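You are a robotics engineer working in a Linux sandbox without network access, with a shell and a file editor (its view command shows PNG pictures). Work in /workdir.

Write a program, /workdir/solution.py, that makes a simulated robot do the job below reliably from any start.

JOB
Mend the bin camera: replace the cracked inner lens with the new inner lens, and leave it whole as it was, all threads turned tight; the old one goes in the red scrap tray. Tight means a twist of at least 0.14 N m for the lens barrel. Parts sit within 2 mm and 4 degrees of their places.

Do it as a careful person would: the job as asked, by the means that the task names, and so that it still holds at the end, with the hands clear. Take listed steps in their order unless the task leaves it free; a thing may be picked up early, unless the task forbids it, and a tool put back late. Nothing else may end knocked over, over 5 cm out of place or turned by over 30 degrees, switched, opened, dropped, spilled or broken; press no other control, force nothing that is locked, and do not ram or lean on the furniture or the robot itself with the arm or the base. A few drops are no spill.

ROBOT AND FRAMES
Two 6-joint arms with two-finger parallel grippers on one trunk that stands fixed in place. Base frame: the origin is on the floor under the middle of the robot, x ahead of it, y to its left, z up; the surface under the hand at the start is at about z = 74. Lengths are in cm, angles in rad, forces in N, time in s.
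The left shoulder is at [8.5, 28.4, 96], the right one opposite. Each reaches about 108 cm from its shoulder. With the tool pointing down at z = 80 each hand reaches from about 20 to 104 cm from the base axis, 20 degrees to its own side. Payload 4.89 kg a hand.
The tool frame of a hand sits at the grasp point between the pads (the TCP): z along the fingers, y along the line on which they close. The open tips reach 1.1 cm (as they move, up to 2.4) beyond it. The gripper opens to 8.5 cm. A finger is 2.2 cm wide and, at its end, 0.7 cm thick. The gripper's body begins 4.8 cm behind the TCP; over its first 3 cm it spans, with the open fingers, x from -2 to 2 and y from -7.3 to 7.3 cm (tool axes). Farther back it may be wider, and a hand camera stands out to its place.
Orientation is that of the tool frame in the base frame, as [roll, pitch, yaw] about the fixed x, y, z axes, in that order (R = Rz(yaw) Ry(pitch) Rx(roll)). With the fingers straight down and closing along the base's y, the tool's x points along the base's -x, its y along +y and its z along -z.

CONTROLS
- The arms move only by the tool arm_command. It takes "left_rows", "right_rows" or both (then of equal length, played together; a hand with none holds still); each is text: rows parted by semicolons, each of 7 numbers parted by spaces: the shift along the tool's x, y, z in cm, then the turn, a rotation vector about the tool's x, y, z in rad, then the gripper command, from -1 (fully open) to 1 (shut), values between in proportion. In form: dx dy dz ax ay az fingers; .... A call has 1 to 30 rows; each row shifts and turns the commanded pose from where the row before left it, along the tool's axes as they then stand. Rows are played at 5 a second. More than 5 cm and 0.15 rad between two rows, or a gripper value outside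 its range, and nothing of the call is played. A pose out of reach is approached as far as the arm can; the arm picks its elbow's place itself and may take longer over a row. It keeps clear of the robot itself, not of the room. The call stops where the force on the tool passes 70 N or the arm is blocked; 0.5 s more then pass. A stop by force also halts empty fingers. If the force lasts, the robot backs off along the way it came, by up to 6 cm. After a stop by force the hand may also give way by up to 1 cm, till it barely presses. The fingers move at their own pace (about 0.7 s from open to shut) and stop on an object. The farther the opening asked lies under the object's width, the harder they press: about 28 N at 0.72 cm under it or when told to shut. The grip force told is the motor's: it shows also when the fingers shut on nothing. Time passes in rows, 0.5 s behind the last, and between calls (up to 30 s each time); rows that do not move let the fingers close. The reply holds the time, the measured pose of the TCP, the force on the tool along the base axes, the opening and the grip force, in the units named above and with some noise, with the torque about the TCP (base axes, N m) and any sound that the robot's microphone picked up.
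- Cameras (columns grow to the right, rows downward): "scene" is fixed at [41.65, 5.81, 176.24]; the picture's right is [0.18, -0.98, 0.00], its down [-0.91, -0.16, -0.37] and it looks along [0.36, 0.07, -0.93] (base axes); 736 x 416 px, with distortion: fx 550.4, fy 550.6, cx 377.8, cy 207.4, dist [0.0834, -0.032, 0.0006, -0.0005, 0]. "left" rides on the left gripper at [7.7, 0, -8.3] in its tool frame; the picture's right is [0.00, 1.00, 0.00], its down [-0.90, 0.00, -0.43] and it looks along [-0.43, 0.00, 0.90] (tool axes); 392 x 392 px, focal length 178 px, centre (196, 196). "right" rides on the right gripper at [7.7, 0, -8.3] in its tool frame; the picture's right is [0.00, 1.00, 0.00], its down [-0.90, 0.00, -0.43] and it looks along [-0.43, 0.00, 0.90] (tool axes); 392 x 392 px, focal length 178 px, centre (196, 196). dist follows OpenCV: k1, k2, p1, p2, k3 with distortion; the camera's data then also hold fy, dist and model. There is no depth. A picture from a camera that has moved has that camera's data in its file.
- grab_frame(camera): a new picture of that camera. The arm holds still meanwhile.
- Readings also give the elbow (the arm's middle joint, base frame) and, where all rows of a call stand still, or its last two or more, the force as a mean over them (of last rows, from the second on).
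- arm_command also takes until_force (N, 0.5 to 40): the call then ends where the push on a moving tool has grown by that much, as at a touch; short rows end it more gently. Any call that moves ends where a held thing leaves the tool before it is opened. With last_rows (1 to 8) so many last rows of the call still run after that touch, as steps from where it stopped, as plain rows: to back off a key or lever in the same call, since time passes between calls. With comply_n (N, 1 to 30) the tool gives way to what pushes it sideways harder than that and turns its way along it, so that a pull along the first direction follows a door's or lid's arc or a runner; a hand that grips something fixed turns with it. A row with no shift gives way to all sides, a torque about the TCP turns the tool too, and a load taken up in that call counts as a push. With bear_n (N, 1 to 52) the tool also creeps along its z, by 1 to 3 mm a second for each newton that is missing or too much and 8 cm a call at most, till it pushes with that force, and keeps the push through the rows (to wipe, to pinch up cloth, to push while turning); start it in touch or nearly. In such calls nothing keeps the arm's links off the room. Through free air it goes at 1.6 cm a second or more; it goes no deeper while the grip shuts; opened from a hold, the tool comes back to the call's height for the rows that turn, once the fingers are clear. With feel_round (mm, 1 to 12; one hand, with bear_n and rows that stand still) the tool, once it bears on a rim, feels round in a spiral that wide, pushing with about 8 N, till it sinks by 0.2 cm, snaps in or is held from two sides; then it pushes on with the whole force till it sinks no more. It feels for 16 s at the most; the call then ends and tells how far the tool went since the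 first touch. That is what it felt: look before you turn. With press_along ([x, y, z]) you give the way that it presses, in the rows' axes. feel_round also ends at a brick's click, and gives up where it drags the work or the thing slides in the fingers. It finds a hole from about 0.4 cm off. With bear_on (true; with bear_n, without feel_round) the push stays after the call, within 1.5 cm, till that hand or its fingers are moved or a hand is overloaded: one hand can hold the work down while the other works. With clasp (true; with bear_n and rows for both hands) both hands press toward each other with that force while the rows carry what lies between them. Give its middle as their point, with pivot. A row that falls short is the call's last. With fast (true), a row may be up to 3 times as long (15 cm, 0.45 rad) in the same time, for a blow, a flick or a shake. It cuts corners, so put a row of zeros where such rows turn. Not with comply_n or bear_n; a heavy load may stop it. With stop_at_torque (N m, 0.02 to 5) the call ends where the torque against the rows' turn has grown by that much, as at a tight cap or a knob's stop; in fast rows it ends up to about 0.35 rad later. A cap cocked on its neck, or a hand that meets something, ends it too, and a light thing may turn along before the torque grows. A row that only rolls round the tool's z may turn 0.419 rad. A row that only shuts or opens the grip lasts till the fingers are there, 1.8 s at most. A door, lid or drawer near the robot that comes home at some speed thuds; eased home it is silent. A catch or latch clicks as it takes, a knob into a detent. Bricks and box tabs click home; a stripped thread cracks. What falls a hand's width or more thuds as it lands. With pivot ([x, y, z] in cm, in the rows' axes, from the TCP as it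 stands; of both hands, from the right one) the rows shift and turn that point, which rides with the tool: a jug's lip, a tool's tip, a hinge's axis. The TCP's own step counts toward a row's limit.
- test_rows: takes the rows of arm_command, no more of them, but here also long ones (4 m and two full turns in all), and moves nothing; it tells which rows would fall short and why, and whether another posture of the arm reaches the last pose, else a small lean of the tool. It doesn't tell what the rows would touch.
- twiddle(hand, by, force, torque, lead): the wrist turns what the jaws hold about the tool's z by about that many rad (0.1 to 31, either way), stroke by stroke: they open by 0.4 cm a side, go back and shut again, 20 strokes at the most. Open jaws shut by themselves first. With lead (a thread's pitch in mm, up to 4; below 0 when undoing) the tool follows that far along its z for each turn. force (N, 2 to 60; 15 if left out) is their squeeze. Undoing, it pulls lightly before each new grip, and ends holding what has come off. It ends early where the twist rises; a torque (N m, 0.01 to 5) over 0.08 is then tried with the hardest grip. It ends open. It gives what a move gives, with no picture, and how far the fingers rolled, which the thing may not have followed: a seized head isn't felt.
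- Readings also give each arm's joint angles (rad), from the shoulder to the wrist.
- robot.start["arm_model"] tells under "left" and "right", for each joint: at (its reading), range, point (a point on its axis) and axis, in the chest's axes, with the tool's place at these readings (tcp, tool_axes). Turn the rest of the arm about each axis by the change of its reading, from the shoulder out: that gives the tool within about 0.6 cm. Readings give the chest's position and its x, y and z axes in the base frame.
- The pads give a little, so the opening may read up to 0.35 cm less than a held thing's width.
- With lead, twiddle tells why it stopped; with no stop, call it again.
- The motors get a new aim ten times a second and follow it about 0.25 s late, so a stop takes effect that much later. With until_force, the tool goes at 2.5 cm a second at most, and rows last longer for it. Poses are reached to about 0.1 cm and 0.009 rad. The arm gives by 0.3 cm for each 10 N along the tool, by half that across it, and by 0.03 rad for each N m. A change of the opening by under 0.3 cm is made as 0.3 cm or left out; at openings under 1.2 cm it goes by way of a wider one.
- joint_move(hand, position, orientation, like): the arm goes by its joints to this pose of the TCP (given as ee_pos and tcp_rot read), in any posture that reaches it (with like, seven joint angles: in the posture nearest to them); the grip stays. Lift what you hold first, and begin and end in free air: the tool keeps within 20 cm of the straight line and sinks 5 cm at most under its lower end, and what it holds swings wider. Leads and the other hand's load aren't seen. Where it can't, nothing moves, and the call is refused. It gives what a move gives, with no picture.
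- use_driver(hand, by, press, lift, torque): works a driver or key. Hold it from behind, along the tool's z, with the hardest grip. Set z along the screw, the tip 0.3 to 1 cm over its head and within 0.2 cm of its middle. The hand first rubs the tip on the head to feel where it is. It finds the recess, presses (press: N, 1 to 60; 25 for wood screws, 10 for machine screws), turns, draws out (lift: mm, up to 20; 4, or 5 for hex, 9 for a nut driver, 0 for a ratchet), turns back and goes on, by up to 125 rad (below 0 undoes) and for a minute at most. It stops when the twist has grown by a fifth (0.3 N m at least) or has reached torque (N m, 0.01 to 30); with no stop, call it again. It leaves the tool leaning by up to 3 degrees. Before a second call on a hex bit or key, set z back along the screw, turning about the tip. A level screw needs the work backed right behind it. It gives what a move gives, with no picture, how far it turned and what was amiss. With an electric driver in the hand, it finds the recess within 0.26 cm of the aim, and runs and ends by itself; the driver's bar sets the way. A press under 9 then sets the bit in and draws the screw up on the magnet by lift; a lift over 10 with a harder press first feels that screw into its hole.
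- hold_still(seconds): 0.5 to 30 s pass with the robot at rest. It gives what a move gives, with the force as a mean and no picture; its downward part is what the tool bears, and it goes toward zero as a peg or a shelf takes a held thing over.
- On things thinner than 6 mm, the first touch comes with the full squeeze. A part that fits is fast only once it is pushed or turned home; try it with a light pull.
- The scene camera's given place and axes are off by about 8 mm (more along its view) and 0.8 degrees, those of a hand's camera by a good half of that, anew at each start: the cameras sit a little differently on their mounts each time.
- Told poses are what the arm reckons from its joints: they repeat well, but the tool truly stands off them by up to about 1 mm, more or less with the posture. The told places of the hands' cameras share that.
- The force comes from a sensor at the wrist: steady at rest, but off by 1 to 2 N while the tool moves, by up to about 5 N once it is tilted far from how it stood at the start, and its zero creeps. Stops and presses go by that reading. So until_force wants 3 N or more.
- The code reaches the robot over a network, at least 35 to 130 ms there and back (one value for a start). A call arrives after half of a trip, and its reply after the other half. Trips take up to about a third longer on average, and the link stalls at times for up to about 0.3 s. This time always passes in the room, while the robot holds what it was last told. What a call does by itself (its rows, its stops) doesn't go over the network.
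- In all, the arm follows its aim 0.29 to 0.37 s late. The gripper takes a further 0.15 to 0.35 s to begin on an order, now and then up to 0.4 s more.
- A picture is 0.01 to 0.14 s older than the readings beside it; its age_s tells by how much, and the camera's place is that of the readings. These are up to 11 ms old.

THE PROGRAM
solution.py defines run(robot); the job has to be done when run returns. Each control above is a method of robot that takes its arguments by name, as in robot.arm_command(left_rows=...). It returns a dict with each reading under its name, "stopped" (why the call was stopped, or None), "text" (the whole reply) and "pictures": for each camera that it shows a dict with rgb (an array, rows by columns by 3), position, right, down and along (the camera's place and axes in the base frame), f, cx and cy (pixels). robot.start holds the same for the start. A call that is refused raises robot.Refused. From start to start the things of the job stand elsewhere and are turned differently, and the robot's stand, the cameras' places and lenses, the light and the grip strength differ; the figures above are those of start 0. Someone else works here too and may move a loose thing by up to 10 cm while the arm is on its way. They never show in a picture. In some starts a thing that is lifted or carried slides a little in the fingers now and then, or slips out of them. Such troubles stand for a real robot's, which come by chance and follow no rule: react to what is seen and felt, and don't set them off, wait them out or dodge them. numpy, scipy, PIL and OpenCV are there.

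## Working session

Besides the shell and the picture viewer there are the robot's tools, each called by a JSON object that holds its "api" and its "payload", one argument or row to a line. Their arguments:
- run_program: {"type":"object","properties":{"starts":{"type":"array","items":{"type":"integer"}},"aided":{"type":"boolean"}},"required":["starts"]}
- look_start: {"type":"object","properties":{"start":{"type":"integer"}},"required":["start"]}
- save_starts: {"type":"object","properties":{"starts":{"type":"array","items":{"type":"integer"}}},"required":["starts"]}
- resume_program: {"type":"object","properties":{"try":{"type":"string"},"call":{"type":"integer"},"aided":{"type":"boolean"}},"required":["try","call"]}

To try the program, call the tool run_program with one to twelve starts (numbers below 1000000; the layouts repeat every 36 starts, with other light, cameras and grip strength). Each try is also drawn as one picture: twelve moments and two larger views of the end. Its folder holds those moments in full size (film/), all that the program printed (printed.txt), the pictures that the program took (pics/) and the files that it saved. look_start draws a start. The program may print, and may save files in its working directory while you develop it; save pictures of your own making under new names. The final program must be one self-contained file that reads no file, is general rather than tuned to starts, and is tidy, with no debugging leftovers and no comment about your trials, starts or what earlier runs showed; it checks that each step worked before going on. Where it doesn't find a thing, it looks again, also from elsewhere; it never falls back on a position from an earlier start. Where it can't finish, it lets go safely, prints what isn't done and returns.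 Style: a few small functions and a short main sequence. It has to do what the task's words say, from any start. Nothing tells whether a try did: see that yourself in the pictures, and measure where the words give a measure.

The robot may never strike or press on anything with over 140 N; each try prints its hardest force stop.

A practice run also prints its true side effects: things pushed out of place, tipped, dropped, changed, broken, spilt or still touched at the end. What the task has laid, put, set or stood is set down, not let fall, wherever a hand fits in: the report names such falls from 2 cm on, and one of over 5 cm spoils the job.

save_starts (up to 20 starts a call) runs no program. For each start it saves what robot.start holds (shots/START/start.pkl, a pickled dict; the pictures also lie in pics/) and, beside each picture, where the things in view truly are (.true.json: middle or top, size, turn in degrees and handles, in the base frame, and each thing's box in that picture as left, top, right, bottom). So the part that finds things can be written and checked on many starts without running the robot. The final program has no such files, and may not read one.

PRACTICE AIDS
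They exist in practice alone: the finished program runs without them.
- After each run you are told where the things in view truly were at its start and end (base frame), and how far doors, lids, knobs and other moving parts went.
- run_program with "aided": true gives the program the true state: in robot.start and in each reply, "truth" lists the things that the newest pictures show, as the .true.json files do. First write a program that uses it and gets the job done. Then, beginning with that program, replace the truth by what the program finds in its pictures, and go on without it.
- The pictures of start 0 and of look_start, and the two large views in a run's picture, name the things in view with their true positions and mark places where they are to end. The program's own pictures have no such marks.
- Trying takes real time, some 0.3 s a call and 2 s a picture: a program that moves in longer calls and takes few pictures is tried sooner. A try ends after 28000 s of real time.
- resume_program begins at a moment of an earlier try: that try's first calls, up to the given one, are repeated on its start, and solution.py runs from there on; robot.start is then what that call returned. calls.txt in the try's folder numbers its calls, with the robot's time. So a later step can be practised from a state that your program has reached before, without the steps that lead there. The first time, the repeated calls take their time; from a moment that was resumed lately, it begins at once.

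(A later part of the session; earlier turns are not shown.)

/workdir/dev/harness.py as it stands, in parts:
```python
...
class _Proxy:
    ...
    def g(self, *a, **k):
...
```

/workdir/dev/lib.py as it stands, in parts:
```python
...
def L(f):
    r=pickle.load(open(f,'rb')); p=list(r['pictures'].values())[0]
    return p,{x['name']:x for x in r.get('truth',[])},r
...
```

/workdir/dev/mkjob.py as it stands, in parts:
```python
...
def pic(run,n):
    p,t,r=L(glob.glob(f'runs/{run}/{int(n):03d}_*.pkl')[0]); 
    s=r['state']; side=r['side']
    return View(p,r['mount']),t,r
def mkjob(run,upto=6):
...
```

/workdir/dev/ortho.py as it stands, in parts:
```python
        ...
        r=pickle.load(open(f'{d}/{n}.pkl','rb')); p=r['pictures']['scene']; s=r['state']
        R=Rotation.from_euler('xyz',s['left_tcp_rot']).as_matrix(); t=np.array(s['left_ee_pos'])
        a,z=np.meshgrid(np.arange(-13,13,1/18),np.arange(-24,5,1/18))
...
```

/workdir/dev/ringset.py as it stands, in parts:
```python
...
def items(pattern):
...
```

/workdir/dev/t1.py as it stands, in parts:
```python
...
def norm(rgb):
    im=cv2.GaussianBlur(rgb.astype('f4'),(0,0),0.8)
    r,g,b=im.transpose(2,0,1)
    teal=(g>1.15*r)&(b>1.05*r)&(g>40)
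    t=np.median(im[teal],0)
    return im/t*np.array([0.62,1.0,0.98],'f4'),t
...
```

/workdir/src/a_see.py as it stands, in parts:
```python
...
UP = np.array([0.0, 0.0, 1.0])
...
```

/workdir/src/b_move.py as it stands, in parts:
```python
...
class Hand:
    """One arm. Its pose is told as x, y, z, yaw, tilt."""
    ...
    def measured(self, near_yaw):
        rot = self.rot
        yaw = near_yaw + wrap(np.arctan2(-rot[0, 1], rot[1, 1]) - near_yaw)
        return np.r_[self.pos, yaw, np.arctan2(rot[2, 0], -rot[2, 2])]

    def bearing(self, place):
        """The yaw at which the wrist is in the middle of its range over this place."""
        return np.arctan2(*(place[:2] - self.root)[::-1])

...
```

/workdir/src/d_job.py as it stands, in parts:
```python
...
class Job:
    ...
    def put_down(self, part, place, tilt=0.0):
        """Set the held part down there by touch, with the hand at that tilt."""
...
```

```bash
cd /workdir && cat src/a_see.py && cat dev/mkjob.py dev/harness.py && cat lg.sh ms2.sh
```

```text
"""Mend the bin camera: take off the barrel and the rings under it, scrap the cracked
inner lens, build the stack up again on the new one and screw the barrel tight.

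Lengths are in cm, angles in rad. A part's axis runs from its foot to its top.
"""
import cv2
import numpy as np
from scipy import ndimage
from scipy.optimize import least_squares
from scipy.signal import find_peaks
from scipy.spatial.transform import Rotation

UP = np.array([0.0, 0.0, 1.0])
TABLE = 74.0
TABLE_COLOUR = np.array([0.7, 1.0, 1.0], np.float32)

# Round shapes, as circles: (radius, height over the part's middle).
RING = np.array([(1.8, 0.875), (1.8, -0.425), (1.4, -0.875)])
BARREL = np.array([(2.3, 3.35), (2.3, -3.35)])
MOUTH = np.array([(1.44, 3.4)])
THROAT = np.array([(1.5, 3.4), (1.5, 3.05)])  # the mouth with its depth, through which the filter shows

# The bin camera and the tray, as boxes: half length, half width, height of the top.
PLATE, HOUSING, SOCKET = (10.5, 4.5, TABLE + 0.5), (8.0, 3.0, TABLE + 4.55), (1.9, 1.9, TABLE + 5.8)
TRAY, TRAY_FLOOR = (6.5, 5.0, TABLE + 3.0), TABLE + 0.4
BARREL_HOME, LENS_HOME = TABLE + 8.0, TABLE + 6.2  # the heights of their middles when fitted
RING_PITCH, THREAD_PITCH = 1.3, 0.1
TIGHT = 0.22  # N m
GOOD_FIT = 1.0  # pixels between an outline and the edges seen

GRASP = 2.05  # the TCP over the middle of an upright part
STROKE = 4.8  # the turn of the wrist in one go
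LOW_TILT, HIGH_TILT = -0.61, 0.96  # as far as the hand can lean just over the table
SIDEWAYS = (1.2, -1.2, 1.5, -1.5, 0.9, -0.9)  # turns of the wrist at which a lean keeps the arm off the table

# How strongly a pixel shows each colour, and the levels at which to cut out patches.
COLOURS = {
    "red": (lambda r, g, b: np.minimum(r - g, r - 2 * g + b), [0.15]),
    "yellow": (lambda r, g, b: np.minimum(r, g) - b, [0.22]),
    "green": (lambda r, g, b: g - np.maximum(r, b), [0.15]),
    "blue": (lambda r, g, b: b - np.maximum(r, g), [0.15]),
    "black": (lambda r, g, b: np.minimum(0.6 - (2 * g - r), 0.2) - 3 * np.maximum(np.maximum(r, b) - g - 0.1, 0), [0.1]),
    "hollow": (lambda r, g, b: 0.3 - (r + g + b) / 3, np.arange(0.5, 1.7, 0.1)),
}


class Mishap(Exception):
    """A step did not work out; it may be tried again after a new look."""


class Stuck(Exception):
    """The job cannot be finished."""


# ---------------------------------------------------------------- seeing

class View:
    """A picture, evened out to the table's colour, with its camera."""

    def __init__(self, picture, mount=np.zeros(6)):
        self.camera, self.mount = picture, mount
        rgb = cv2.GaussianBlur(picture["rgb"].astype(np.float32), (0, 0), 0.8)
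        r, g, b = rgb.transpose(2, 0, 1)
        teal = (g > 1.15 * r) & (b > 1.05 * r) & (g > 40)
        tint = np.median(rgb[teal], axis=0) if teal.sum() > 500 else 150 * TABLE_COLOUR
        self.rgb = (rgb / tint * TABLE_COLOUR).astype(np.float32)
        self.bright = self.rgb.max(axis=2)
        r, g, b = self.rgb.transpose(2, 0, 1) / (self.rgb[..., 1] + 1e-3)
        self.table = (r > 0.5) & (r < 0.9) & (abs(b - 1) < 0.11) & (self.bright > 0.35)
        self.paper = (r > 0.92) & (r < 1.25) & (abs(b - 1) < 0.25) & (self.bright > 0.55)

    def frame(self, shift=0.0):
        """The camera's place and axes, set right by the error of its mount."""
        mount = self.mount + shift
        axes = np.array([self.camera[name] for name in ("right", "down", "along")])
        turn = cv2.Rodrigues(mount[3:])[0]
        return self.camera["position"] + mount[:3] @ axes, turn @ axes

    def lens(self):
        cam = self.camera
        focal = np.array([cam["f"], cam.get("fy", cam["f"])])
        return focal, np.array([cam["cx"], cam["cy"]]) - 0.5, cam.get("dist", np.zeros(5))[:2]

    def project(self, points, shift=0.0):
        (eye, axes), (focal, middle, (k1, k2)) = self.frame(shift), self.lens()
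        local = (points - eye) @ axes.T
        flat = local[..., :2] / np.maximum(local[..., 2:], 0.1)
        square = np.minimum((flat ** 2).sum(axis=-1, keepdims=True), 1.0)
        return flat * (1 + k1 * square + k2 * square ** 2) * focal + middle

    def at_height(self, pixels, height):
        """The points at that height which these pixels show."""
        (eye, axes), (focal, middle, (k1, k2)) = self.frame(), self.lens()
        flat = (pixels - middle) / focal
        square = (flat ** 2).sum(axis=-1, keepdims=True)
        rays = flat / (1 + k1 * square + k2 * square ** 2) @ axes[:2] + axes[2]
        return eye + rays * (height - eye[2]) / np.minimum(rays[..., 2:], -0.05)

    def sample(self, image, pixels, outside=0.0):
        spots = np.moveaxis(pixels[..., ::-1], -1, 0)
        return ndimage.map_coordinates(image.astype(np.float32), spots, order=1, cval=outside)

    def strength(self, colour):
        return COLOURS[colour][0](*self.rgb.transpose(2, 0, 1))

    def cover(self, clouds):
        """The pixels that lie within the outlines of some clouds of points."""
        mask = np.zeros(self.bright.shape, np.uint8)
        for points in clouds:
            cv2.fillConvexPoly(mask, cv2.convexHull(self.project(points).round().astype(np.int32)), 1)
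        return mask > 0

    def patches(self, colour, height, hidden=False):
        """(place, size, hull) of each whole patch of a colour, taken to lie at that height."""
        share = np.where(hidden, 0, self.strength(colour) / (self.bright + 0.15))
        if colour == "black":  # bridge the bright band round the barrel
            share = ndimage.grey_closing(share, 7)
        (eye, axes), corner = self.frame(), np.subtract(share.shape[::-1], 1)
        for level in COLOURS[colour][1]:
            mask = ndimage.binary_opening(share > level, np.ones((2, 2))).astype(np.uint8)
            for contour in cv2.findContours(mask, cv2.RETR_LIST, cv2.CHAIN_APPROX_SIMPLE)[0]:
                if cv2.contourArea(contour, oriented=True) < -12 and ((contour > 0) & (contour < corner)).all():
                    middle, sides, _ = cv2.minAreaRect(contour)
                    place = self.at_height(np.array(middle), height)
                    size = (max(sides) + 1) * ((place - eye) @ axes[2]) / self.camera["f"]
                    yield place, size, cv2.convexHull(contour)[:, 0].astype(float)

    def around(self, mask, hull):
        """The share of a patch's surroundings that lies in the mask."""
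        points, normals = round_hull(hull)
        return self.sample(mask, points + 4 * normals).mean()

    def edges(self, colour, hull):
        """Points along a patch's hull where its colour really ends, to a part of a pixel."""
        points, normals = round_hull(hull)
        steps = np.arange(-3.0, 4.1, 0.25)
        rays = points[:, None] + steps[:, None] * normals[:, None]
        profile = self.sample(self.strength(colour), rays, np.nan)
        drop = np.nan_to_num(profile[:, :-4] - profile[:, 4:])
        peak = drop.max(axis=1)
        weight = np.maximum(drop - 0.6 * peak[:, None], 0) + 1e-9
        points = points + normals * (weight @ steps[2:-2] / weight.sum(axis=1))[:, None]
        return points[peak > 0.25 * np.percentile(peak, 75)]


def round_hull(hull, count=64):
    """Evenly spaced points round a convex outline, with their outward normals."""
    loop = np.vstack([hull, hull[:1]])
    length = np.r_[0, np.cumsum(np.linalg.norm(np.diff(loop, axis=0), axis=1))]
    marks = np.linspace(0, length[-1], count, endpoint=False)
    points = np.column_stack([np.interp(marks, length, loop[:, i]) for i in (0, 1)])
    along = np.roll(points, -2, axis=0) - np.roll(points, 2, axis=0)
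    return points, along[:, ::-1] * (1, -1) / (np.linalg.norm(along, axis=1, keepdims=True) + 1e-9)


def across(axis):
    """Two directions at right angles to an axis and to each other."""
    first = np.cross(axis, (0.6, 0.0, 0.8) if abs(axis[2]) < 0.3 else (1.0, 0.0, 0.0))
    first /= np.linalg.norm(first)
    return np.array([first, np.cross(axis, first)])


def solid(shape, centre, axis):
    """Points on the circles of a round shape."""
    angles = np.linspace(0, 2 * np.pi, 48, endpoint=False)
    circle = np.column_stack([np.cos(angles), np.sin(angles)]) @ across(axis)
    return np.vstack([centre + radius * circle + height * axis for radius, height in shape])


def beyond(points, cloud):
    """How far each point lies outside the convex outline of a cloud of points."""
    corners = cloud[cv2.convexHull(cloud.astype(np.float32), returnPoints=False)[:, 0]]
    normals = (np.roll(corners, -1, axis=0) - corners)[:, ::-1] * (1, -1)
    normals /= np.linalg.norm(normals, axis=1, keepdims=True) + 1e-12
    return (points @ normals.T - (corners * normals).sum(axis=1)).max(axis=1)


def gaps(shape, edges, outline, upper):
    """How far edges lie off a shape's outline. A ring's shaded wall may show its colour or not."""
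    if shape is THROAT:
        return np.max([beyond(edges, circle) for circle in np.split(outline, 2)], axis=0)
    whole = beyond(edges, outline)
    return np.clip(0, whole, beyond(edges, outline[upper])) if shape is RING else whole


def fit(sightings, shape, centre, axis, rise=0.0, lean=0.0, mount=0.0):
    """Lay a shape's outline on the edges seen in some views.

    Its place on the level is free; rise, lean and mount tell how unsure its height, its
    axis and the camera's mount are. Gives the miss in pixels, centre, axis and mount error.
    """
    slack = np.r_[5.0, 5.0, rise, lean, lean, mount * np.repeat([0.4, 0.01], 3)]
    free, upper = np.flatnonzero(slack), solid(shape, np.zeros(3), axis)[:, 2] > 0

    def unpack(values):
        change = np.zeros(11)
        change[free] = values * slack[free]
        leaned = axis + change[3:5] @ across(axis)
        return centre + change[:3], leaned / np.linalg.norm(leaned), change[5:]

    def misses(values):
        place, leaned, shift = unpack(values)
        points = solid(shape, place, leaned)
        return np.concatenate([gaps(shape, edges, view.project(points, shift), upper) for view, edges in sightings])

    best = least_squares(lambda values: np.r_[misses(values), values], np.zeros(len(free)),
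                         loss="soft_l1", f_scale=0.5, x_scale="jac", max_nfev=40).x
    return (np.minimum(abs(misses(best)), 3.0).mean(), *unpack(best))


def barrel_axis(sightings, centre, axis):
    """The axis, turned round if need be: the barrel's foot has the wider mouth and a bright band."""
    def shade(points):
        return np.array([view.sample(view.bright, view.project(points)) for view, _ in sightings])

    if abs(axis[2]) > 0.8:
        axis = axis * np.sign(axis[2])
        hole, rim = (np.median(shade(solid([(radius, BARREL[0, 1])], centre, axis))) for radius in (1.0, 1.7))
        return axis if rim > hole + 0.12 else -axis
    ridge, band = centre + BARREL[0, 0] * UP, np.outer(np.linspace(2.0, 3.0, 11), axis)
    return axis if shade(ridge - band).max(axis=1).sum() > shade(ridge + band).max(axis=1).sum() else -axis


def cracked(view, centre):
    """Whether an upright lens shows the many thin spokes of a crack; reflections are few and broad."""
    spokes = []
    for radius in (0.4, 0.55, 0.7):
        shade = view.sample(view.rgb[..., 0], view.project(solid([(radius, 0.3)], centre, UP)))
        loop = np.r_[np.roll(shade, -shade.argmin()), shade.min()]
        spokes.append(len(find_peaks(loop, prominence=0.035)[0]))
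    return np.mean(spokes) > 3
import sys; sys.path.insert(0,'dev')
from lib import *
def pic(run,n):
    p,t,r=L(glob.glob(f'runs/{run}/{int(n):03d}_*.pkl')[0]); 
    s=r['state']; side=r['side']
    return View(p,r['mount']),t,r
def mkjob(run,upto=6):
    st=int(run.split('start')[1]); job=Job(Fake(st%36)); b=job.bench
    views=[View(job.robot.start['pictures'][c]) for c in ('left','right','scene')]
    v,t,r=pic(run,1)
    b.body=find_body([v]) or find_body(views); b.tray=first(map(find_tray,[v]+views))
    for p in (job.old,*job.rings,job.barrel): p.centre,p.fitted=job.home(p),True
    for x in views+[pic(run,n)[0] for n in range(1,upto+1)]: b.note(x)
    return job


# ======== development harness ========
import pickle as _pk, time as _time, functools as _ft, traceback as _tb
np.set_printoptions(precision=2, suppress=True, linewidth=220)
_LOG = open("log.txt", "w"); _S = dict(n=0, depth=0, truth={}, clock=0, job=None, calls=0, tag="")
_NAMES = {"lens barrel": "lens barrel", "cracked lens": "cracked inner lens", "new lens": "inner lens", "iris ring": "iris ring", "outer lens": "outer lens", "light filter": "light filter"}
def _log(*a): print(f"{_S['calls']:4d} {_S['clock']:6.1f}", "  " * _S["depth"], *a, file=_LOG, flush=True)
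def _err(p):
    t = _S["truth"].get(_NAMES[p.name])
    if not t or p.centre is None: return "(unseen)"
    c = np.array(t["centre"], float)
    return f"err {p.centre - c} true {c} tilt {t['tilt']} axis {p.axis}" + ("" if p.known else " UNKNOWN")
class _Proxy:
    def __init__(s, r): s.r = r; s.start = r.start; s.Refused = r.Refused; s.state = r.start
    def _t(s, rep):
        if _S["calls"] > _BUDGET: raise RuntimeError("dev budget")
        _S["calls"] += 1; _S["clock"] = rep.get("clock", _S["clock"])
        if "truth" in rep: _S["truth"] = {x["name"]: x for x in rep["truth"]}
    def arm_command(s, **k):
        if _HOOK: k = _HOOK(s, k) or k
        rep = s.r.arm_command(**k); s._t(rep); s.state = rep
        side = "left" if "left_rows" in k else "right"
        std = ('clock', 'left_', 'right_', 'chest', 'left joints', 'right joints', 'stopped', 'stops so far')
        ex = [l for l in rep['text'].split('\n') if not l.startswith(std)]
        opt = {a: b for a, b in k.items() if not a.endswith("rows")}
        if rep["stopped"] or ex or opt or np.linalg.norm(rep[side + "_contact_force"]) > 8:
            _log(">", side[0], opt or "", rep[side + "_ee_pos"], "F", rep[side + "_contact_force"], "Mz", rep[side + "_moment"][2], "w", rep[side + "_grip_width"], (rep["stopped"] or "")[:60], ex or "")
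        return rep
    def grab_frame(s, camera):
        rep = s.r.grab_frame(camera=camera); s._t(rep); _S["n"] += 1
        job = _S["job"]
        rep["state"] = {k: v for k, v in s.state.items() if k != "pictures"}; rep["side"] = camera
        rep["mount"] = next((h.mount for h in job.hands if h.side == camera), np.zeros(6))
        _pk.dump(rep, open(f"{_S['n']:03d}_{_S['tag']}.pkl", "wb"))
        return rep
    def __getattr__(s, n): return getattr(s.r, n)
def _wrap(name, quiet=False):
    f = getattr(Job, name)
    @_ft.wraps(f)
    def g(self, *a, **k):
        _S["job"] = self; part = next((x for x in a if isinstance(x, Part)), None)
        args = [x.name if isinstance(x, Part) else x.side if isinstance(x, Hand) else '' if isinstance(x, list) else np.round(x, 2) if isinstance(x, (float, np.ndarray)) else x for x in a]
        if not quiet: _log(name, self.hand.side[0], *args)
        _S["depth"] += 1; old = _S["tag"]; _S["tag"] = name + ("-" + part.name.split()[0] if part else "") if name not in ("recheck", "check_hold") else old
        try: r = f(self, *a, **k)
        except (Mishap, Stuck) as e:
            if not getattr(e, "told", 0): _log("!!", type(e).__name__, e); e.told = 1
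            raise
        finally: _S["depth"] -= 1; _S["tag"] = old
        if name == "recheck": _log(f"see#{_S['n']} {part.name} away {r:.2f} miss {_S.get('miss', -1):.2f}", _err(part))
        if name in ("calibrate", "study"): _log(f"= #{_S['n']} miss {_S.get('miss', -1):.2f}", _err(part), np.round(self.hand.mount, 3).tolist() if name == "calibrate" else "")
        if name == "find_new_lens": _log(f"new#{_S['n']} miss {_S.get('miss', -1):.2f}", _err(self.new))
        if name == "check_hold": _log("hold", part.hold[0])
        if name == "grasp": _log("grasp", r[0], "yaw-b %.2f tilt %.2f" % (r[1] - self.hand.bearing(r[0]), r[2]))
        return r
    setattr(Job, name, g)
for _n in ("survey find_new_lens calibrate study approach close_on put_down lower_on unscrew lift_barrel scrap seat screw_on free_hand take_stock in_place set_aside withdraw take_off_barrel take_off_rings build").split():
    if hasattr(Job, _n): _wrap(_n)
for _n in ("recheck", "grasp", "check_hold"): _wrap(_n, True)
_fit = fit
def fit(*a, **k):
    r = _fit(*a, **k); _S["miss"] = r[0]; return r
_lie = Bench.lie
def _lie2(*a):
    r = _lie(*a); _S["miss"] = r[0]; return r
Bench.lie = _lie2
_HOOK = None; _BUDGET = 900
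_run = run
def run(robot):
    t = _time.time()
    try: _run(_Proxy(robot))
    except Exception: _log(_tb.format_exc()); print(_tb.format_exc()[-600:])
    _log("END real %.0f" % (_time.time() - t), {n: (x.get("centre", x.get("top")), x.get("tilt")) for n, x in _S["truth"].items()})
_fly = Hand.fly
def _fly2(self, **g):
    _fly(self, **g)
    d = np.linalg.norm(self.pos - self.at[:3]); a = np.linalg.norm(Rotation.from_matrix(attitude(*self.at[3:]).T @ self.rot).as_rotvec())
    if d > 0.4 or a > 0.03: _log("OFF %.2f cm %.3f rad" % (d, a))
Hand.fly = _fly2
_near = Hand.nearest
def _near2(self, place, *a):
    r = _near(self, place, *a); d = np.linalg.norm(r - _near(self, place))
    if d > 0.3: _log("SHY %.1f" % d, place)
    return r
Hand.nearest = _near2
_cr = cracked
def cracked(view, centre):
    n = []
    for radius in (0.4, 0.55, 0.7):
        shade = view.sample(view.rgb[..., 0], view.project(solid([(radius, 0.3)], centre, UP)))
        n.append(len(find_peaks(np.r_[np.roll(shade, -shade.argmin()), shade.min()], prominence=0.035)[0]))
    _log("SPOKES", n)
    return _cr(view, centre)
#!/bin/sh
# lg.sh RUN [width] : compact log
sed -e 's/stopped in row [0-9]* ([a-z]* hand): //' -e 's/the force on the tool changed.*/TOUCH/' -e "s/{'until_force': \([0-9]*\)}/uf\1/" -e "s/{'stop_at_torque': \([0-9.]*\)}/tq\1/" -e 's/ tilt 0 axis \[0. 0. 1.\]//' -e 's/\[ */[/g' -e 's/\([0-9.]\)  */\1 /g' /workdir/runs/$1/log.txt | cut -c1-${2:-170}
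#!/bin/sh
for d in /workdir/runs/$1_*; do b=$(basename $d); o=$(/workdir/lg.sh $b 170 | grep -E "DROP|!!|= #|held thing left the tool;  |OFF|SHY|Error|away inf" | grep -v "dev drop" | grep -v ",.*,.*,.*,.*," | grep -v "Mishap the held" | sed -e 's/err \[[^]]*\]//' -e 's/F \[.*the held thing left the tool;/SLIP/' | head -${2:-14}); [ -n "$o" ] && echo "== $b" && echo "$o"; done; true
```

```bash
cd /workdir && ls runs/033_start1094 runs/033_start1094/film | head -120; ./lg.sh 033_start1094 200 | sed -n 100,160p
```

```text
runs/033_start1094:
001_survey.pkl
002_calibrate-lens.pkl
003_calibrate-lens.pkl
004_calibrate-lens.pkl
005_calibrate-lens.pkl
006_find_new_lens.pkl
007_unscrew.pkl
008_put_down-lens.pkl
009_calibrate-light.pkl
010_calibrate-light.pkl
011_calibrate-light.pkl
012_calibrate-light.pkl
013_approach-light.pkl
014_approach-light.pkl
015_close_on-light.pkl
016_put_down-light.pkl
017_approach-outer.pkl
018_approach-outer.pkl
019_close_on-outer.pkl
020_put_down-outer.pkl
021_approach-iris.pkl
022_approach-iris.pkl
023_close_on-iris.pkl
024_put_down-iris.pkl
025_approach-cracked.pkl
026_approach-cracked.pkl
027_close_on-cracked.pkl
028_study-cracked.pkl
029_study-cracked.pkl
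030_study-cracked.pkl
031_study-cracked.pkl
032_study-cracked.pkl
033_study-cracked.pkl
034_study-cracked.pkl
035_approach-cracked.pkl
036_approach-cracked.pkl
037_close_on-cracked.pkl
038_put_down-cracked.pkl
039_calibrate-cracked.pkl
040_calibrate-cracked.pkl
041_calibrate-cracked.pkl
042_calibrate-cracked.pkl
043_approach-cracked.pkl
044_approach-cracked.pkl
045_close_on-cracked.pkl
046_scrap.pkl
047_study-cracked.pkl
048_study-cracked.pkl
049_study-cracked.pkl
050_study-cracked.pkl
051_study-cracked.pkl
052_study-cracked.pkl
053_study-cracked.pkl
054_study-cracked.pkl
055_study-cracked.pkl
056_study-cracked.pkl
057_study-cracked.pkl
058_study-cracked.pkl
059_study-cracked.pkl
060_study-cracked.pkl
061_study-cracked.pkl
062_study-cracked.pkl
063_study-cracked.pkl
064_study-cracked.pkl
065_study-cracked.pkl
066_study-cracked.pkl
067_study-cracked.pkl
068_study-cracked.pkl
069_study-cracked.pkl
070_study-cracked.pkl
071_study-cracked.pkl
072_study-cracked.pkl
073_study-cracked.pkl
074_study-cracked.pkl
075_study-cracked.pkl
076_study-cracked.pkl
077_study-cracked.pkl
078_study-cracked.pkl
079_study-cracked.pkl
080_study-cracked.pkl
081_study-cracked.pkl
082_scrap.pkl
083_approach-new.pkl
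084_approach-new.pkl
085_close_on-new.pkl
086_lower_on-new.pkl
087_seat-new.pkl
088_approach-iris.pkl
089_approach-iris.pkl
090_close_on-iris.pkl
091_lower_on-iris.pkl
092_seat-iris.pkl
093_approach-outer.pkl
094_approach-outer.pkl
095_close_on-outer.pkl
096_lower_on-outer.pkl
097_seat-outer.pkl
098_approach-light.pkl
099_approach-light.pkl
100_close_on-light.pkl
101_lower_on-light.pkl
102_seat-light.pkl
103_approach-lens.pkl
104_study-lens.pkl
105_study-lens.pkl
106_study-lens.pkl
107_study-lens.pkl
108_study-lens.pkl
109_study-lens.pkl
110_study-lens.pkl
111_study-lens.pkl
112_study-lens.pkl
113_study-lens.pkl
114_study-lens.pkl
115_study-lens.pkl
116_study-lens.pkl
117_study-lens.pkl
118_approach-lens.pkl
119_approach-lens.pkl
 214 400.5 DROP cracked lens row 19 of 21 tilt 0.0
 215 406.4 !! Mishap dev drop
 215 406.4 free_hand r
 219 413.0 take_stock r
 219 413.0 study r cracked lens
 238 453.5 = #53 miss 0.11 err [-0.02 0.03 0.09] true [83.4 -21.2 75.3] tilt 0 axis [0.04 -0.01 1. ] 
 238 453.5 scrap r
 238 453.5 approach r cracked lens right
 238 453.5 study r cracked lens
 257 498.6 = #60 miss 0.14 err [-0.04 0.03 0.06] true [83.4 -21.2 75.3] tilt 0 axis [0.05 -0.02 1. ] 
 258 501.2 grasp [83.36 -21.17 77.41] yaw-b 0.60 tilt 0.00
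 262 511.2 > r uf5 [83.43, -21.15, 78.77] F [0.0, 0.1, 1.3] Mz 0.0 w 6.44 TOUCH
 263 512.5 study r cracked lens
 282 554.1 = #67 miss 0.13 err [-0.04 0.04 0.08] true [83.4 -21.2 75.3] tilt 0 axis [0.06 -0.02 1. ] 
 283 556.1 grasp [83.36 -21.16 77.43] yaw-b 2.00 tilt 0.00
 288 569.2 > r uf5 [83.33, -21.17, 78.86] F [-0.5, 0.6, 1.7] Mz 0.01 w 6.05 TOUCH
 289 570.6 study r cracked lens
 308 614.1 = #74 miss 0.13 err [-0.04 0.05 0.07] true [83.4 -21.2 75.3] tilt 0 axis [0.06 -0.01 1. ] 
 309 616.0 grasp [83.36 -21.15 77.42] yaw-b 0.60 tilt 0.00
 313 626.0 > r uf5 [83.36, -21.11, 78.98] F [-0.6, 0.1, 1.5] Mz 0.01 w 5.42 TOUCH
 314 627.3 study r cracked lens
 333 669.3 = #81 miss 0.17 err [-0.03 0.03 0.08] true [83.4 -21.2 75.3] tilt 0 axis [0.08 -0.03 1. ] 
 334 671.9 grasp [83.37 -21.17 77.43] yaw-b 2.00 tilt 0.00
 339 684.9 > r uf5 [83.33, -21.22, 79.1] F [0.0, 0.1, 1.1] Mz 0.01 w 4.83 TOUCH
 340 686.2 !! Mishap the cracked lens could not be got between the fingers
 343 692.3 build r
 343 692.3 take_off_barrel r
 343 692.3 seat r new lens
 343 692.3 approach r new lens left
 346 702.5 grasp [78.68 27.31 76.92] yaw-b -0.40 tilt 0.00
 349 709.4 see#83 new lens away 0.16 miss 0.07 err [0. 0.11 -0.03] true [78.8 27.1 74.9]
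 351 713.2 > l uf5 [78.74, 27.15, 76.93] F [-0.6, 0.1, 0.2] Mz -0.02 w 6.47 
 352 713.2 see#84 new lens away 0.04 miss 0.08 err [-0.04 0.12 -0.03] true [78.8 27.1 74.9]
 353 714.5 close_on l new lens
 355 716.2 see#85 new lens away 0.02 miss 0.13 err [-0.02 0. -0.03] true [78.8 27.2 74.9]
 355 716.2 lower_on l new lens [82.53 10.05 80.2 ] -0.4
 358 720.5 see#86 new lens away 0.04 miss 0.21 err [-0.01 0.14 -0.04] true [82.4 9.9 82.5]
 358 720.5 hold [0.02 0.01 2.12]
 361 726.9 > l uf4 [82.52, 10.07, 82.34] F [-0.6, 0.0, 0.6] Mz 0.0 w 3.57 TOUCH
 363 728.4 see#87 new lens away 0.01 miss 0.09 err [0.03 0.05 0. ] true [82.5 10. 80.2]
 363 728.4 seat l iris ring
 363 728.4 approach l iris ring left
 364 730.1 grasp [75. -8.06 76.92] yaw-b 0.00 tilt 0.00
 368 735.4 see#88 iris ring away 0.06 miss 0.14 err [0.14 0.01 -0.03] true [74.9 -8.1 74.9]
 370 739.0 > l uf5 [75.04, -8.07, 76.92] F [0.2, 0.3, 0.8] Mz 0.0 w 6.44 
 371 739.0 see#89 iris ring away 0.05 miss 0.17 err [0.11 0.03 -0.03] true [74.9 -8.1 74.9]
 372 740.3 close_on l iris ring
 374 742.1 see#90 iris ring away 0.03 miss 0.13 err [0.1 0.06 -0.03] true [74.9 -8.1 74.9]
 374 742.1 lower_on l iris ring [82.53 10.05 81.5 ] -0.4
 377 746.5 see#91 iris ring away 0.03 miss 0.16 err [0.06 -0. 0.02] true [82.5 10. 83.7]
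 377 746.5 hold [0.01 -0.01 2.04]
 380 752.8 > l uf4 [82.54, 10.0, 83.54] F [-0.2, -0.3, 0.6] Mz -0.01 w 3.57 TOUCH
 382 754.3 see#92 iris ring away 0.06 miss 0.05 err [0.06 -0. 0. ] true [82.5 10. 81.5]
 382 754.3 seat l outer lens
 382 754.3 approach l outer lens left
 383 756.0 grasp [70.01 0.04 76.92] yaw-b 1.60 tilt 0.00
 387 762.1 see#93 outer lens away 0.09 miss 0.07 err [-0.04 -0.03 -0.03] true [70. 0. 74.9]
 389 765.7 > l uf5 [69.99, -0.07, 76.88] F [-0.3, 0.7, 0.4] Mz 0.01 w 6.44 
 390 765.7 see#94 outer lens away 0.02 miss 0.11 err [-0.02 -0.04 -0.03] true [70. 0. 74.9]
 391 767.1 close_on l outer lens
 393 769.0 see#95 outer lens away 0.01 miss 0.16 err [-0.01 -0.03 -0.03] true [70. 0. 74.9]
```

```bash
cd /workdir && ./lg.sh 033_start1094 220 | sed -n 1,100p
```

```text
   0 0.0 survey l
   3 9.1 calibrate l lens barrel
  15 34.1 = #5 miss 0.35 err [0.04 0.05 0. ] true [82.5 10. 82. ] [-0.271, -0.1, 0.43, -0.011, -0.004, 0.002]
  15 34.1 find_new_lens l 
  18 38.3 new#6 miss 0.03 err [-0.12 0.21 -0.03] true [78.8 27.1 74.9]
  18 38.3 take_off_barrel l
  18 38.3 unscrew l
  21 48.3 > l uf5 [82.57, 10.08, 84.12] F [-0.2, 0.0, -0.4] Mz 0.01 w 7.46 
  23 57.8 > l tq0.5 [82.46, 10.01, 84.21] F [-2.1, -1.8, 2.8] Mz -0.04 w 4.51 
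  24 60.9 > l tq0.5 [82.55, 9.99, 84.24] F [-1.0, -1.9, 2.8] Mz -0.04 w 4.51 
  30 73.1 > l tq0.25 [82.56, 9.98, 84.28] F [-1.4, -2.3, 2.6] Mz -0.04 w 4.44 
  36 85.2 > l tq0.25 [82.52, 10.03, 84.3] F [-0.6, 0.5, 2.2] Mz -0.02 w 4.51 
  42 97.5 > l tq0.25 [82.51, 10.04, 84.36] F [1.6, -0.8, 2.0] Mz -0.04 w 4.58 
  48 109.8 > l tq0.25 [82.53, 10.01, 84.48] F [-1.6, -1.8, 2.4] Mz -0.04 w 4.58 
  49 112.0 > l uf5 [82.52, 10.01, 84.48] F [-0.5, -0.8, -0.7] Mz 0.03 w 4.58 TOUCH
  55 124.4 > l tq0.25 [82.55, 10.01, 84.5] F [0.3, -0.1, 2.6] Mz -0.03 w 4.55 
  56 126.5 > l uf5 [82.53, 10.01, 84.87] F [-0.4, -0.4, -1.2] Mz -0.01 w 4.55 
  58 129.1 see#7 lens barrel away 0.06 miss 0.44 err [0.09 0.02 0.07] true [82.5 10. 90.3]
  58 129.1 hold [0. 0. 2.09]
  58 129.1 set_aside l lens barrel
  58 129.1 put_down l lens barrel [71. 10.]
  62 141.8 > l uf3 [70.99, 10.01, 79.45] F [-0.1, 0.0, 1.4] Mz 0.01 w 4.55 TOUCH
  64 143.3 see#8 lens barrel away 0.08 miss 0.17 err [-0.04 -0.06 -0.05] true [71. 10. 77.4]
  65 145.1 take_off_rings l
  65 145.1 calibrate l light filter
  76 168.5 = #12 miss 0.12 err [0.02 0.04 0. ] true [82.5 10. 84.1] [-0.157, -0.209, 0.37, -0.003, 0.003, 0.004]
  76 168.5 set_aside l light filter
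  76 168.5 approach l light filter left
  77 169.9 grasp [82.53 10.05 86.15] yaw-b 0.00 tilt 0.00
  80 172.9 see#13 light filter away 0.04 miss 0.05 err [-0. 0.07 0. ] true [82.5 10. 84.1]
  82 176.6 > l uf5 [82.49, 10.15, 86.11] F [-0.8, 0.4, 0.0] Mz 0.0 w 6.44 
  83 176.6 see#14 light filter away 0.03 miss 0.07 err [0.02 0.04 0. ] true [82.5 10. 84.1]
  84 177.9 close_on l light filter
  86 179.7 see#15 light filter away 0.02 miss 0.13 err [0.03 0.03 0. ] true [82.5 10. 84.1]
  86 179.7 put_down l light filter [71. 20.]
  90 188.6 > l uf3 [71.03, 19.99, 76.85] F [-0.6, 0.1, 0.2] Mz 0.01 w 3.57 TOUCH
  92 190.1 see#16 light filter away 0.04 miss 0.06 err [0.04 -0.03 -0.03] true [71. 20. 74.9]
  93 191.6 set_aside l outer lens
  93 191.6 approach l outer lens left
  94 192.9 grasp [82.53 10.05 84.85] yaw-b 0.00 tilt 0.00
  97 198.1 see#17 outer lens away 0.08 miss 0.07 err [-0.04 0. 0. ] true [82.5 10. 82.8]
  99 201.9 > l uf5 [82.52, 9.99, 84.86] F [0.1, -0.2, 0.3] Mz 0.0 w 6.44 
 100 201.9 see#18 outer lens away 0.03 miss 0.18 err [-0.04 0.04 0. ] true [82.5 10. 82.8]
 101 203.3 close_on l outer lens
 103 205.0 see#19 outer lens away 0.04 miss 0.24 err [-0. 0.02 0. ] true [82.5 10. 82.8]
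 103 205.0 put_down l outer lens [70. 0.]
 107 214.4 > l uf3 [70.02, 0.09, 76.88] F [-0.2, 0.4, 1.0] Mz 0.0 w 3.57 TOUCH
 109 216.1 see#20 outer lens away 0.02 miss 0.09 err [0.01 0.04 -0.03] true [70. 0. 74.9]
 110 217.6 set_aside l iris ring
 110 217.6 approach l iris ring left
 111 218.7 grasp [82.53 10.05 83.55] yaw-b 0.00 tilt 0.00
 114 224.1 see#21 iris ring away 0.02 miss 0.09 err [0.01 0.04 0. ] true [82.5 10. 81.5]
 116 227.7 > l uf5 [82.56, 10.02, 83.6] F [0.1, -0.1, 0.3] Mz 0.0 w 6.44 
 117 227.7 see#22 iris ring away 0.07 miss 0.07 err [0.07 0.02 0. ] true [82.5 10. 81.5]
 118 229.0 close_on l iris ring
 120 230.2 see#23 iris ring away 0.02 miss 0.09 err [0.09 0. 0. ] true [82.5 10. 81.5]
 120 230.2 put_down l iris ring [75. -8.]
 124 238.9 > l uf3 [75.01, -8.09, 76.84] F [-0.7, 0.0, 0.9] Mz 0.0 w 3.57 TOUCH
 126 240.4 see#24 iris ring away 0.06 miss 0.12 err [0.1 0.04 -0.03] true [74.9 -8.1 74.9]
 127 242.0 scrap l
 127 242.0 approach l cracked lens right
 128 243.1 grasp [82.53 10.05 82.25] yaw-b 0.00 tilt 0.00
 131 247.7 see#25 cracked lens away 0.02 miss 0.14 err [0.01 0.05 0. ] true [82.5 10. 80.2]
 133 251.3 > l uf5 [82.48, 10.03, 82.19] F [0.0, 0.5, 0.3] Mz 0.0 w 6.44 
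 134 251.3 see#26 cracked lens away 0.04 miss 0.09 err [-0.02 0.03 0. ] true [82.5 10. 80.2]
 135 252.6 close_on l cracked lens
 137 254.6 see#27 cracked lens away 0.01 miss 0.16 err [-0.01 0.02 0. ] true [82.5 10. 80.2]
 137 254.6 put_down l cracked lens [62. 15.] 0.0
 139 258.8 > l  [62.19, 15.04, 83.1] F [2.8, 2.0, 12.5] Mz 0.06 w 3.57 
 139 258.8 OFF 0.72 cm 0.011 rad
 140 260.1 > l  [62.47, 15.0, 82.99] F [-1.6, -0.7, 2.2] Mz -0.01 w 3.57 the force on the tool passed i 
 140 260.1 !! Mishap the force on the tool passed its limit at 81 N (the readings are from after the stop); the commanded pose is now the measured one
 140 260.1 free_hand l
 141 261.3 put_down l cracked lens [69. 29.] -0.04
 145 270.3 > l uf3 [68.95, 28.91, 76.96] F [0.4, -0.3, 1.1] Mz 0.01 w 3.57 TOUCH
 150 277.0 take_stock l
 150 277.0 study l cracked lens
 169 319.6 = #34 miss 0.12 err [0.03 0.05 -0.03] true [69. 29. 74.9] 
 169 319.6 scrap l
 169 319.6 approach l cracked lens right
 170 322.6 grasp [69.03 29.05 76.92] yaw-b -0.40 tilt 0.00
 173 327.9 see#35 cracked lens away 0.07 miss 0.06 err [-0.02 0.1 -0.03] true [69. 29. 74.9]
 175 331.5 > l uf5 [68.98, 29.1, 76.91] F [-0.6, -0.2, 0.3] Mz 0.0 w 6.44 
 176 331.5 see#36 cracked lens away 0.02 miss 0.06 err [-0. 0.09 -0.03] true [69. 29. 74.9]
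 177 332.8 close_on l cracked lens
 179 333.9 see#37 cracked lens away 0.02 miss 0.13 err [-0.03 0.09 -0.03] true [69. 29. 74.9]
 179 333.9 put_down l cracked lens [62. 15.] 0.0
 183 342.4 > l uf3 [61.99, 15.0, 76.93] F [-0.3, -0.1, 0.6] Mz 0.01 w 3.57 TOUCH
 185 343.9 see#38 cracked lens away 0.02 miss 0.10 err [-0.03 0.11 -0.03] true [62. 14.9 74.9]
 186 345.4 approach l cracked lens right
 188 354.4 calibrate r cracked lens
 203 387.2 = #42 miss 0.05 err [0.01 0.04 -0.03] true [62. 14.9 74.9] [0.046, -0.377, -0.779, -0.001, 0.001, 0.002]
 204 389.3 grasp [62.01 14.94 76.92] yaw-b -0.80 tilt 0.00
 206 391.8 see#43 cracked lens away 0.02 miss 0.04 err [-0.01 0.04 -0.03] true [62. 14.9 74.9]
 208 395.4 > r uf5 [62.04, 14.97, 76.9] F [-1.4, -0.7, 0.5] Mz 0.0 w 6.4 
 209 395.4 see#44 cracked lens away 0.04 miss 0.07 err [0.04 0.04 -0.03] true [62. 14.9 74.9]
 210 396.7 close_on r cracked lens
 212 398.6 see#45 cracked lens away 0.04 miss 0.19 err [0.08 -0.04 -0.03] true [62. 15. 74.9] tilt 1 axis [0. 0. 1.]
 213 398.6 SPOKES [5, 6, 6]
 214 400.5 DROP cracked lens row 19 of 21 tilt 0.0
```

```bash
cd /workdir && sed -n 128,145p runs/033_start1094/calls.txt | cut -c1-1500; cat dev/chaos_tray.py; cat dev/lib.py
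```

```text
128 243.1 s arm_command
129 245.0 s arm_command
130 247.7 s arm_command
131 247.8 s grab_frame
132 249.0 s arm_command
133 251.3 s arm_command
134 251.4 s grab_frame
135 252.6 s arm_command
136 254.6 s arm_command
137 254.7 s grab_frame
138 256.1 s arm_command
139 258.8 s arm_command
140 260.1 s arm_command
141 261.3 s arm_command
142 264.9 s arm_command
143 266.0 s arm_command
144 267.1 s arm_command
145 270.3 s arm_command

# ======== dev: let parts fall on purpose, to practise the recovery ========
_C = dict(rng=None, left=1)
_plain = _Proxy.arm_command
def _chaos(s, **k):
    if _C["rng"] is None: _C["rng"] = np.random.default_rng(int(s.start["pictures"]["scene"]["rgb"].sum()) + _SEED)
    rng, job = _C["rng"], _S["job"]
    key = "left_rows" if "left_rows" in k else "right_rows"
    held = job and [p for p in job.bench.parts if p.hold is not None and p is job.old]
    rows = np.array([[float(v) for v in r.split()] for r in k[key].split(";")])
    if held and len(k) == 1 and _C["left"] and abs(job.hand.at[4]) < 0.01 and np.linalg.norm(rows[:, :2].sum(0)) > 4 and len(rows) < 30 and np.linalg.norm(job.hand.aim[0][:2] - job.bench.tray[0]) < 6 and rng.random() < _P * (2 if held[0] is job.barrel else 1):
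        _C["left"] -= 1
        n = int(rng.integers(max(1, len(rows) - 7), len(rows) - 1)); turns = int(rng.choice([0, 0, 1] if held[0] is job.barrel else [0, 0, 0]))
        first_ = [*rows[:n], *[[0, 0, 0, 0, 0.13, 0, 1]] * turns]
        out = first_ + [[0, 0, 0, 0, 0, 0, -0.7]] * 4 + [[0, 0, 0, 0, -0.13, 0, -0.7]] * turns
        _log("DROP", held[0].name, "row", n, "of", len(rows), "tilt", turns * 0.13)
        fmt = lambda rs: ";".join(" ".join(f"{v:.6f}" for v in r) for r in rs)
        if len(out) > 30: _plain(s, **{key: fmt(first_)}); out = out[len(first_):]
        rep = _plain(s, **{key: fmt(out)}); rep["stopped"] = "dev drop"
        return rep
    return _plain(s, **k)
_Proxy.arm_command = _chaos
_P, _SEED, _BUDGET = 1.0, 3, 1000
import pickle,glob,sys,time,json
for f in ('a_see','b_move','c_bench','d_job'): exec(open(f'/workdir/src/{f}.py').read())
from PIL import Image
np.set_printoptions(precision=2,suppress=True,linewidth=200)
def L(f):
    r=pickle.load(open(f,'rb')); p=list(r['pictures'].values())[0]
    return p,{x['name']:x for x in r.get('truth',[])},r
def overlay(v,edges,pts,half=42,sc=4,text=''):
    c=np.round(edges.mean(0)).astype(int)
    im=np.pad(v.camera['rgb'],((half,half),(half,half),(0,0)))[c[1]:c[1]+2*half,c[0]:c[0]+2*half]
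    im=(255*(im/255.)**0.7).astype('u1')
    im=cv2.resize(im,None,fx=sc,fy=sc,interpolation=cv2.INTER_CUBIC)
    tr=lambda p:((p-c+half+.5)*sc-.5)
    if pts is not None:
        uv=v.project(pts); cv2.polylines(im,[cv2.convexHull(np.round(tr(uv)).astype('i4'))],True,(255,255,255),1)
    for p in tr(edges): cv2.circle(im,tuple(np.round(p).astype(int)),1,(255,255,0),-1)
    cv2.putText(im,text,(3,14),0,0.45,(255,0,255),1)
    return im
def sheet(ims,cols,out='pics/v.png'):
    ims=list(ims)
    while len(ims)%cols: ims.append(np.zeros_like(ims[0]))
    Image.fromarray(np.vstack([np.hstack(ims[r:r+cols]) for r in range(0,len(ims),cols)])).save(out)
class Fake:
    def __init__(s,n): s.start=pickle.load(open(f'/workdir/shots/{n}/start.pkl','rb'))
```

```bash
cd /workdir && cat > dev/rep1094.py <<'E'
import sys; sys.path.insert(0,'dev')
from mkjob import *
run='033_start1094'
job=mkjob(run,27); b=job.bench
for n in range(24,30):
    v,t,r=pic(run,n); print(n,{k:(x.get('centre'),x.get('tilt')) for k,x in t.items() if 'barrel' in k}, r['state']['left_ee_pos'], r['state']['left_tcp_rot'])
b.body=(np.array([82.53,10.05]),b.body[1])
for p,c in ((job.barrel,(71,10,77.35)),(job.rings[2],(71,20,74.875)),(job.rings[1],(70,0,74.875)),(job.rings[0],(75,-8,74.875)),(job.new,(78.7,27.3,74.875))):
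    p.centre=np.array(c,float); p.fitted=False
h=job.hand=job.hands[0]
v,t,r=pic(run,27); h.reply=r['state']; h.at=h.measured(h.bearing(h.pos)); h.opening=0.0
print(h.at, h.bearing(h.pos), b.tray)
job.old.hold=(np.array([0,0,2.05]),-UP)
def fly(self,**g):
    print('FLY',{k:v for k,v in g.items() if k!='via'})
    if 'via' in g: print(g['via'])
    for i,k in ((slice(3),'pos'),(2,'z'),(3,'yaw'),(4,'tilt')):
        if k in g: self.at[i]=g[k]
    if 'pos' in g: raise SystemExit
Hand.fly=fly
job.put_down(job.old,np.array([62.,15.]))
E
python3 dev/rep1094.py
```

```text
24 {'lens barrel': ([62.9, 10.9, 77.4], 0)} [75.01, -8.09, 76.84] [-3.138, 0.0, 2.513]
25 {'lens barrel': ([62.9, 10.9, 77.4], 0)} [82.57, 10.05, 86.25] [-3.14, 0.002, 2.742]
26 {'lens barrel': ([62.9, 10.9, 77.4], 0)} [82.48, 10.03, 82.19] [-3.14, 0.002, 2.751]
27 {'lens barrel': ([62.9, 10.9, 77.4], 0)} [82.48, 10.03, 82.22] [-3.14, 0.002, 2.751]
28 {'lens barrel': ([69.2, 8.1, 76.3], 90)} [69.03, 29.05, 95.97] [-3.138, 0.0, 2.932]
29 {'lens barrel': ([69.2, 8.1, 76.3], 90)} [68.9, 29.12, 91.56] [-3.138, 0.0, 2.934]
[82.48 10.03 82.22 -0.39 -0.  ] -0.3959418137845478 (array([ 86.39, -25.35]), np.float64(1.5721012047287446))
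FLY {'z': np.float64(84.54029415167159), 'step': 1.5}
FLY {'pos': array([62.  , 15.  , 82.44]), 'yaw': np.float64(-0.4492601126118805), 'tilt': 0.0, 'step': 4.0}
[[80.2  10.58 84.54 -0.4  -0.  ]
 [77.93 11.13 85.44 -0.4  -0.  ]
 [75.65 11.69 85.44 -0.41 -0.  ]
 [73.38 12.24 85.44 -0.42 -0.  ]
 [71.1  12.79 85.44 -0.42 -0.  ]
 [68.83 13.34 85.44 -0.43 -0.  ]
 [66.55 13.9  85.44 -0.44 -0.  ]
 [64.28 14.45 85.44 -0.44 -0.  ]]
```

```bash
cd /workdir && cat > dev/when.py <<'E'
import sys; sys.path.insert(0,'dev')
from mkjob import *
run=sys.argv[1]
last={}
for f in sorted(glob.glob(f'runs/{run}/*.pkl')):
    p,t,r=L(f); n=f.split('/')[-1][:-4]
    for k,x in t.items():
        c=np.array(x.get('centre',x.get('top')),float)
        if k in last and np.linalg.norm(c[:2]-last[k][0][:2])>1.0: print(n,k,last[k],'->',c,'clock',r.get('clock'))
        last[k]=(c,n)
E
python3 dev/when.py 033_start1094 | head -20
```

```text
008_put_down-lens lens barrel (array([82.5, 10. , 90.3]), '007_unscrew') -> [71.  10.  77.4] clock None
016_put_down-light light filter (array([82.5, 10. , 84.1]), '015_close_on-light') -> [71.  20.  74.9] clock None
020_put_down-outer outer lens (array([82.5, 10. , 82.8]), '019_close_on-outer') -> [70.   0.  74.9] clock None
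021_approach-iris lens barrel (array([71. , 10. , 77.4]), '020_put_down-outer') -> [62.9 10.9 77.4] clock None
024_put_down-iris iris ring (array([82.5, 10. , 81.5]), '023_close_on-iris') -> [74.9 -8.1 74.9] clock None
028_study-cracked lens barrel (array([62.9, 10.9, 77.4]), '027_close_on-cracked') -> [69.2  8.1 76.3] clock None
028_study-cracked cracked inner lens (array([82.5, 10. , 80.2]), '027_close_on-cracked') -> [69.  29.  74.9] clock None
038_put_down-cracked cracked inner lens (array([69. , 29. , 74.9]), '037_close_on-cracked') -> [62.  14.9 74.9] clock None
047_study-cracked cracked inner lens (array([62. , 15. , 74.9]), '046_scrap') -> [ 83.4 -21.2  75.3] clock None
086_lower_on-new inner lens (array([78.8, 27.2, 74.9]), '085_close_on-new') -> [82.4  9.9 82.5] clock None
091_lower_on-iris iris ring (array([74.9, -8.1, 74.9]), '090_close_on-iris') -> [82.5 10.  83.7] clock None
096_lower_on-outer outer lens (array([70. ,  0. , 74.9]), '095_close_on-outer') -> [82.6  9.9 85. ] clock None
101_lower_on-light light filter (array([71. , 19.9, 74.9]), '100_close_on-light') -> [82.4 10.  86.3] clock None
111_study-lens lens barrel (array([69.2,  8.1, 76.3]), '110_study-lens') -> [62.7  8.7 77.4] clock None
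121_lower_on-lens lens barrel (array([62.7,  8.7, 77.4]), '120_close_on-lens') -> [82.5 10.  91.9] clock None
```

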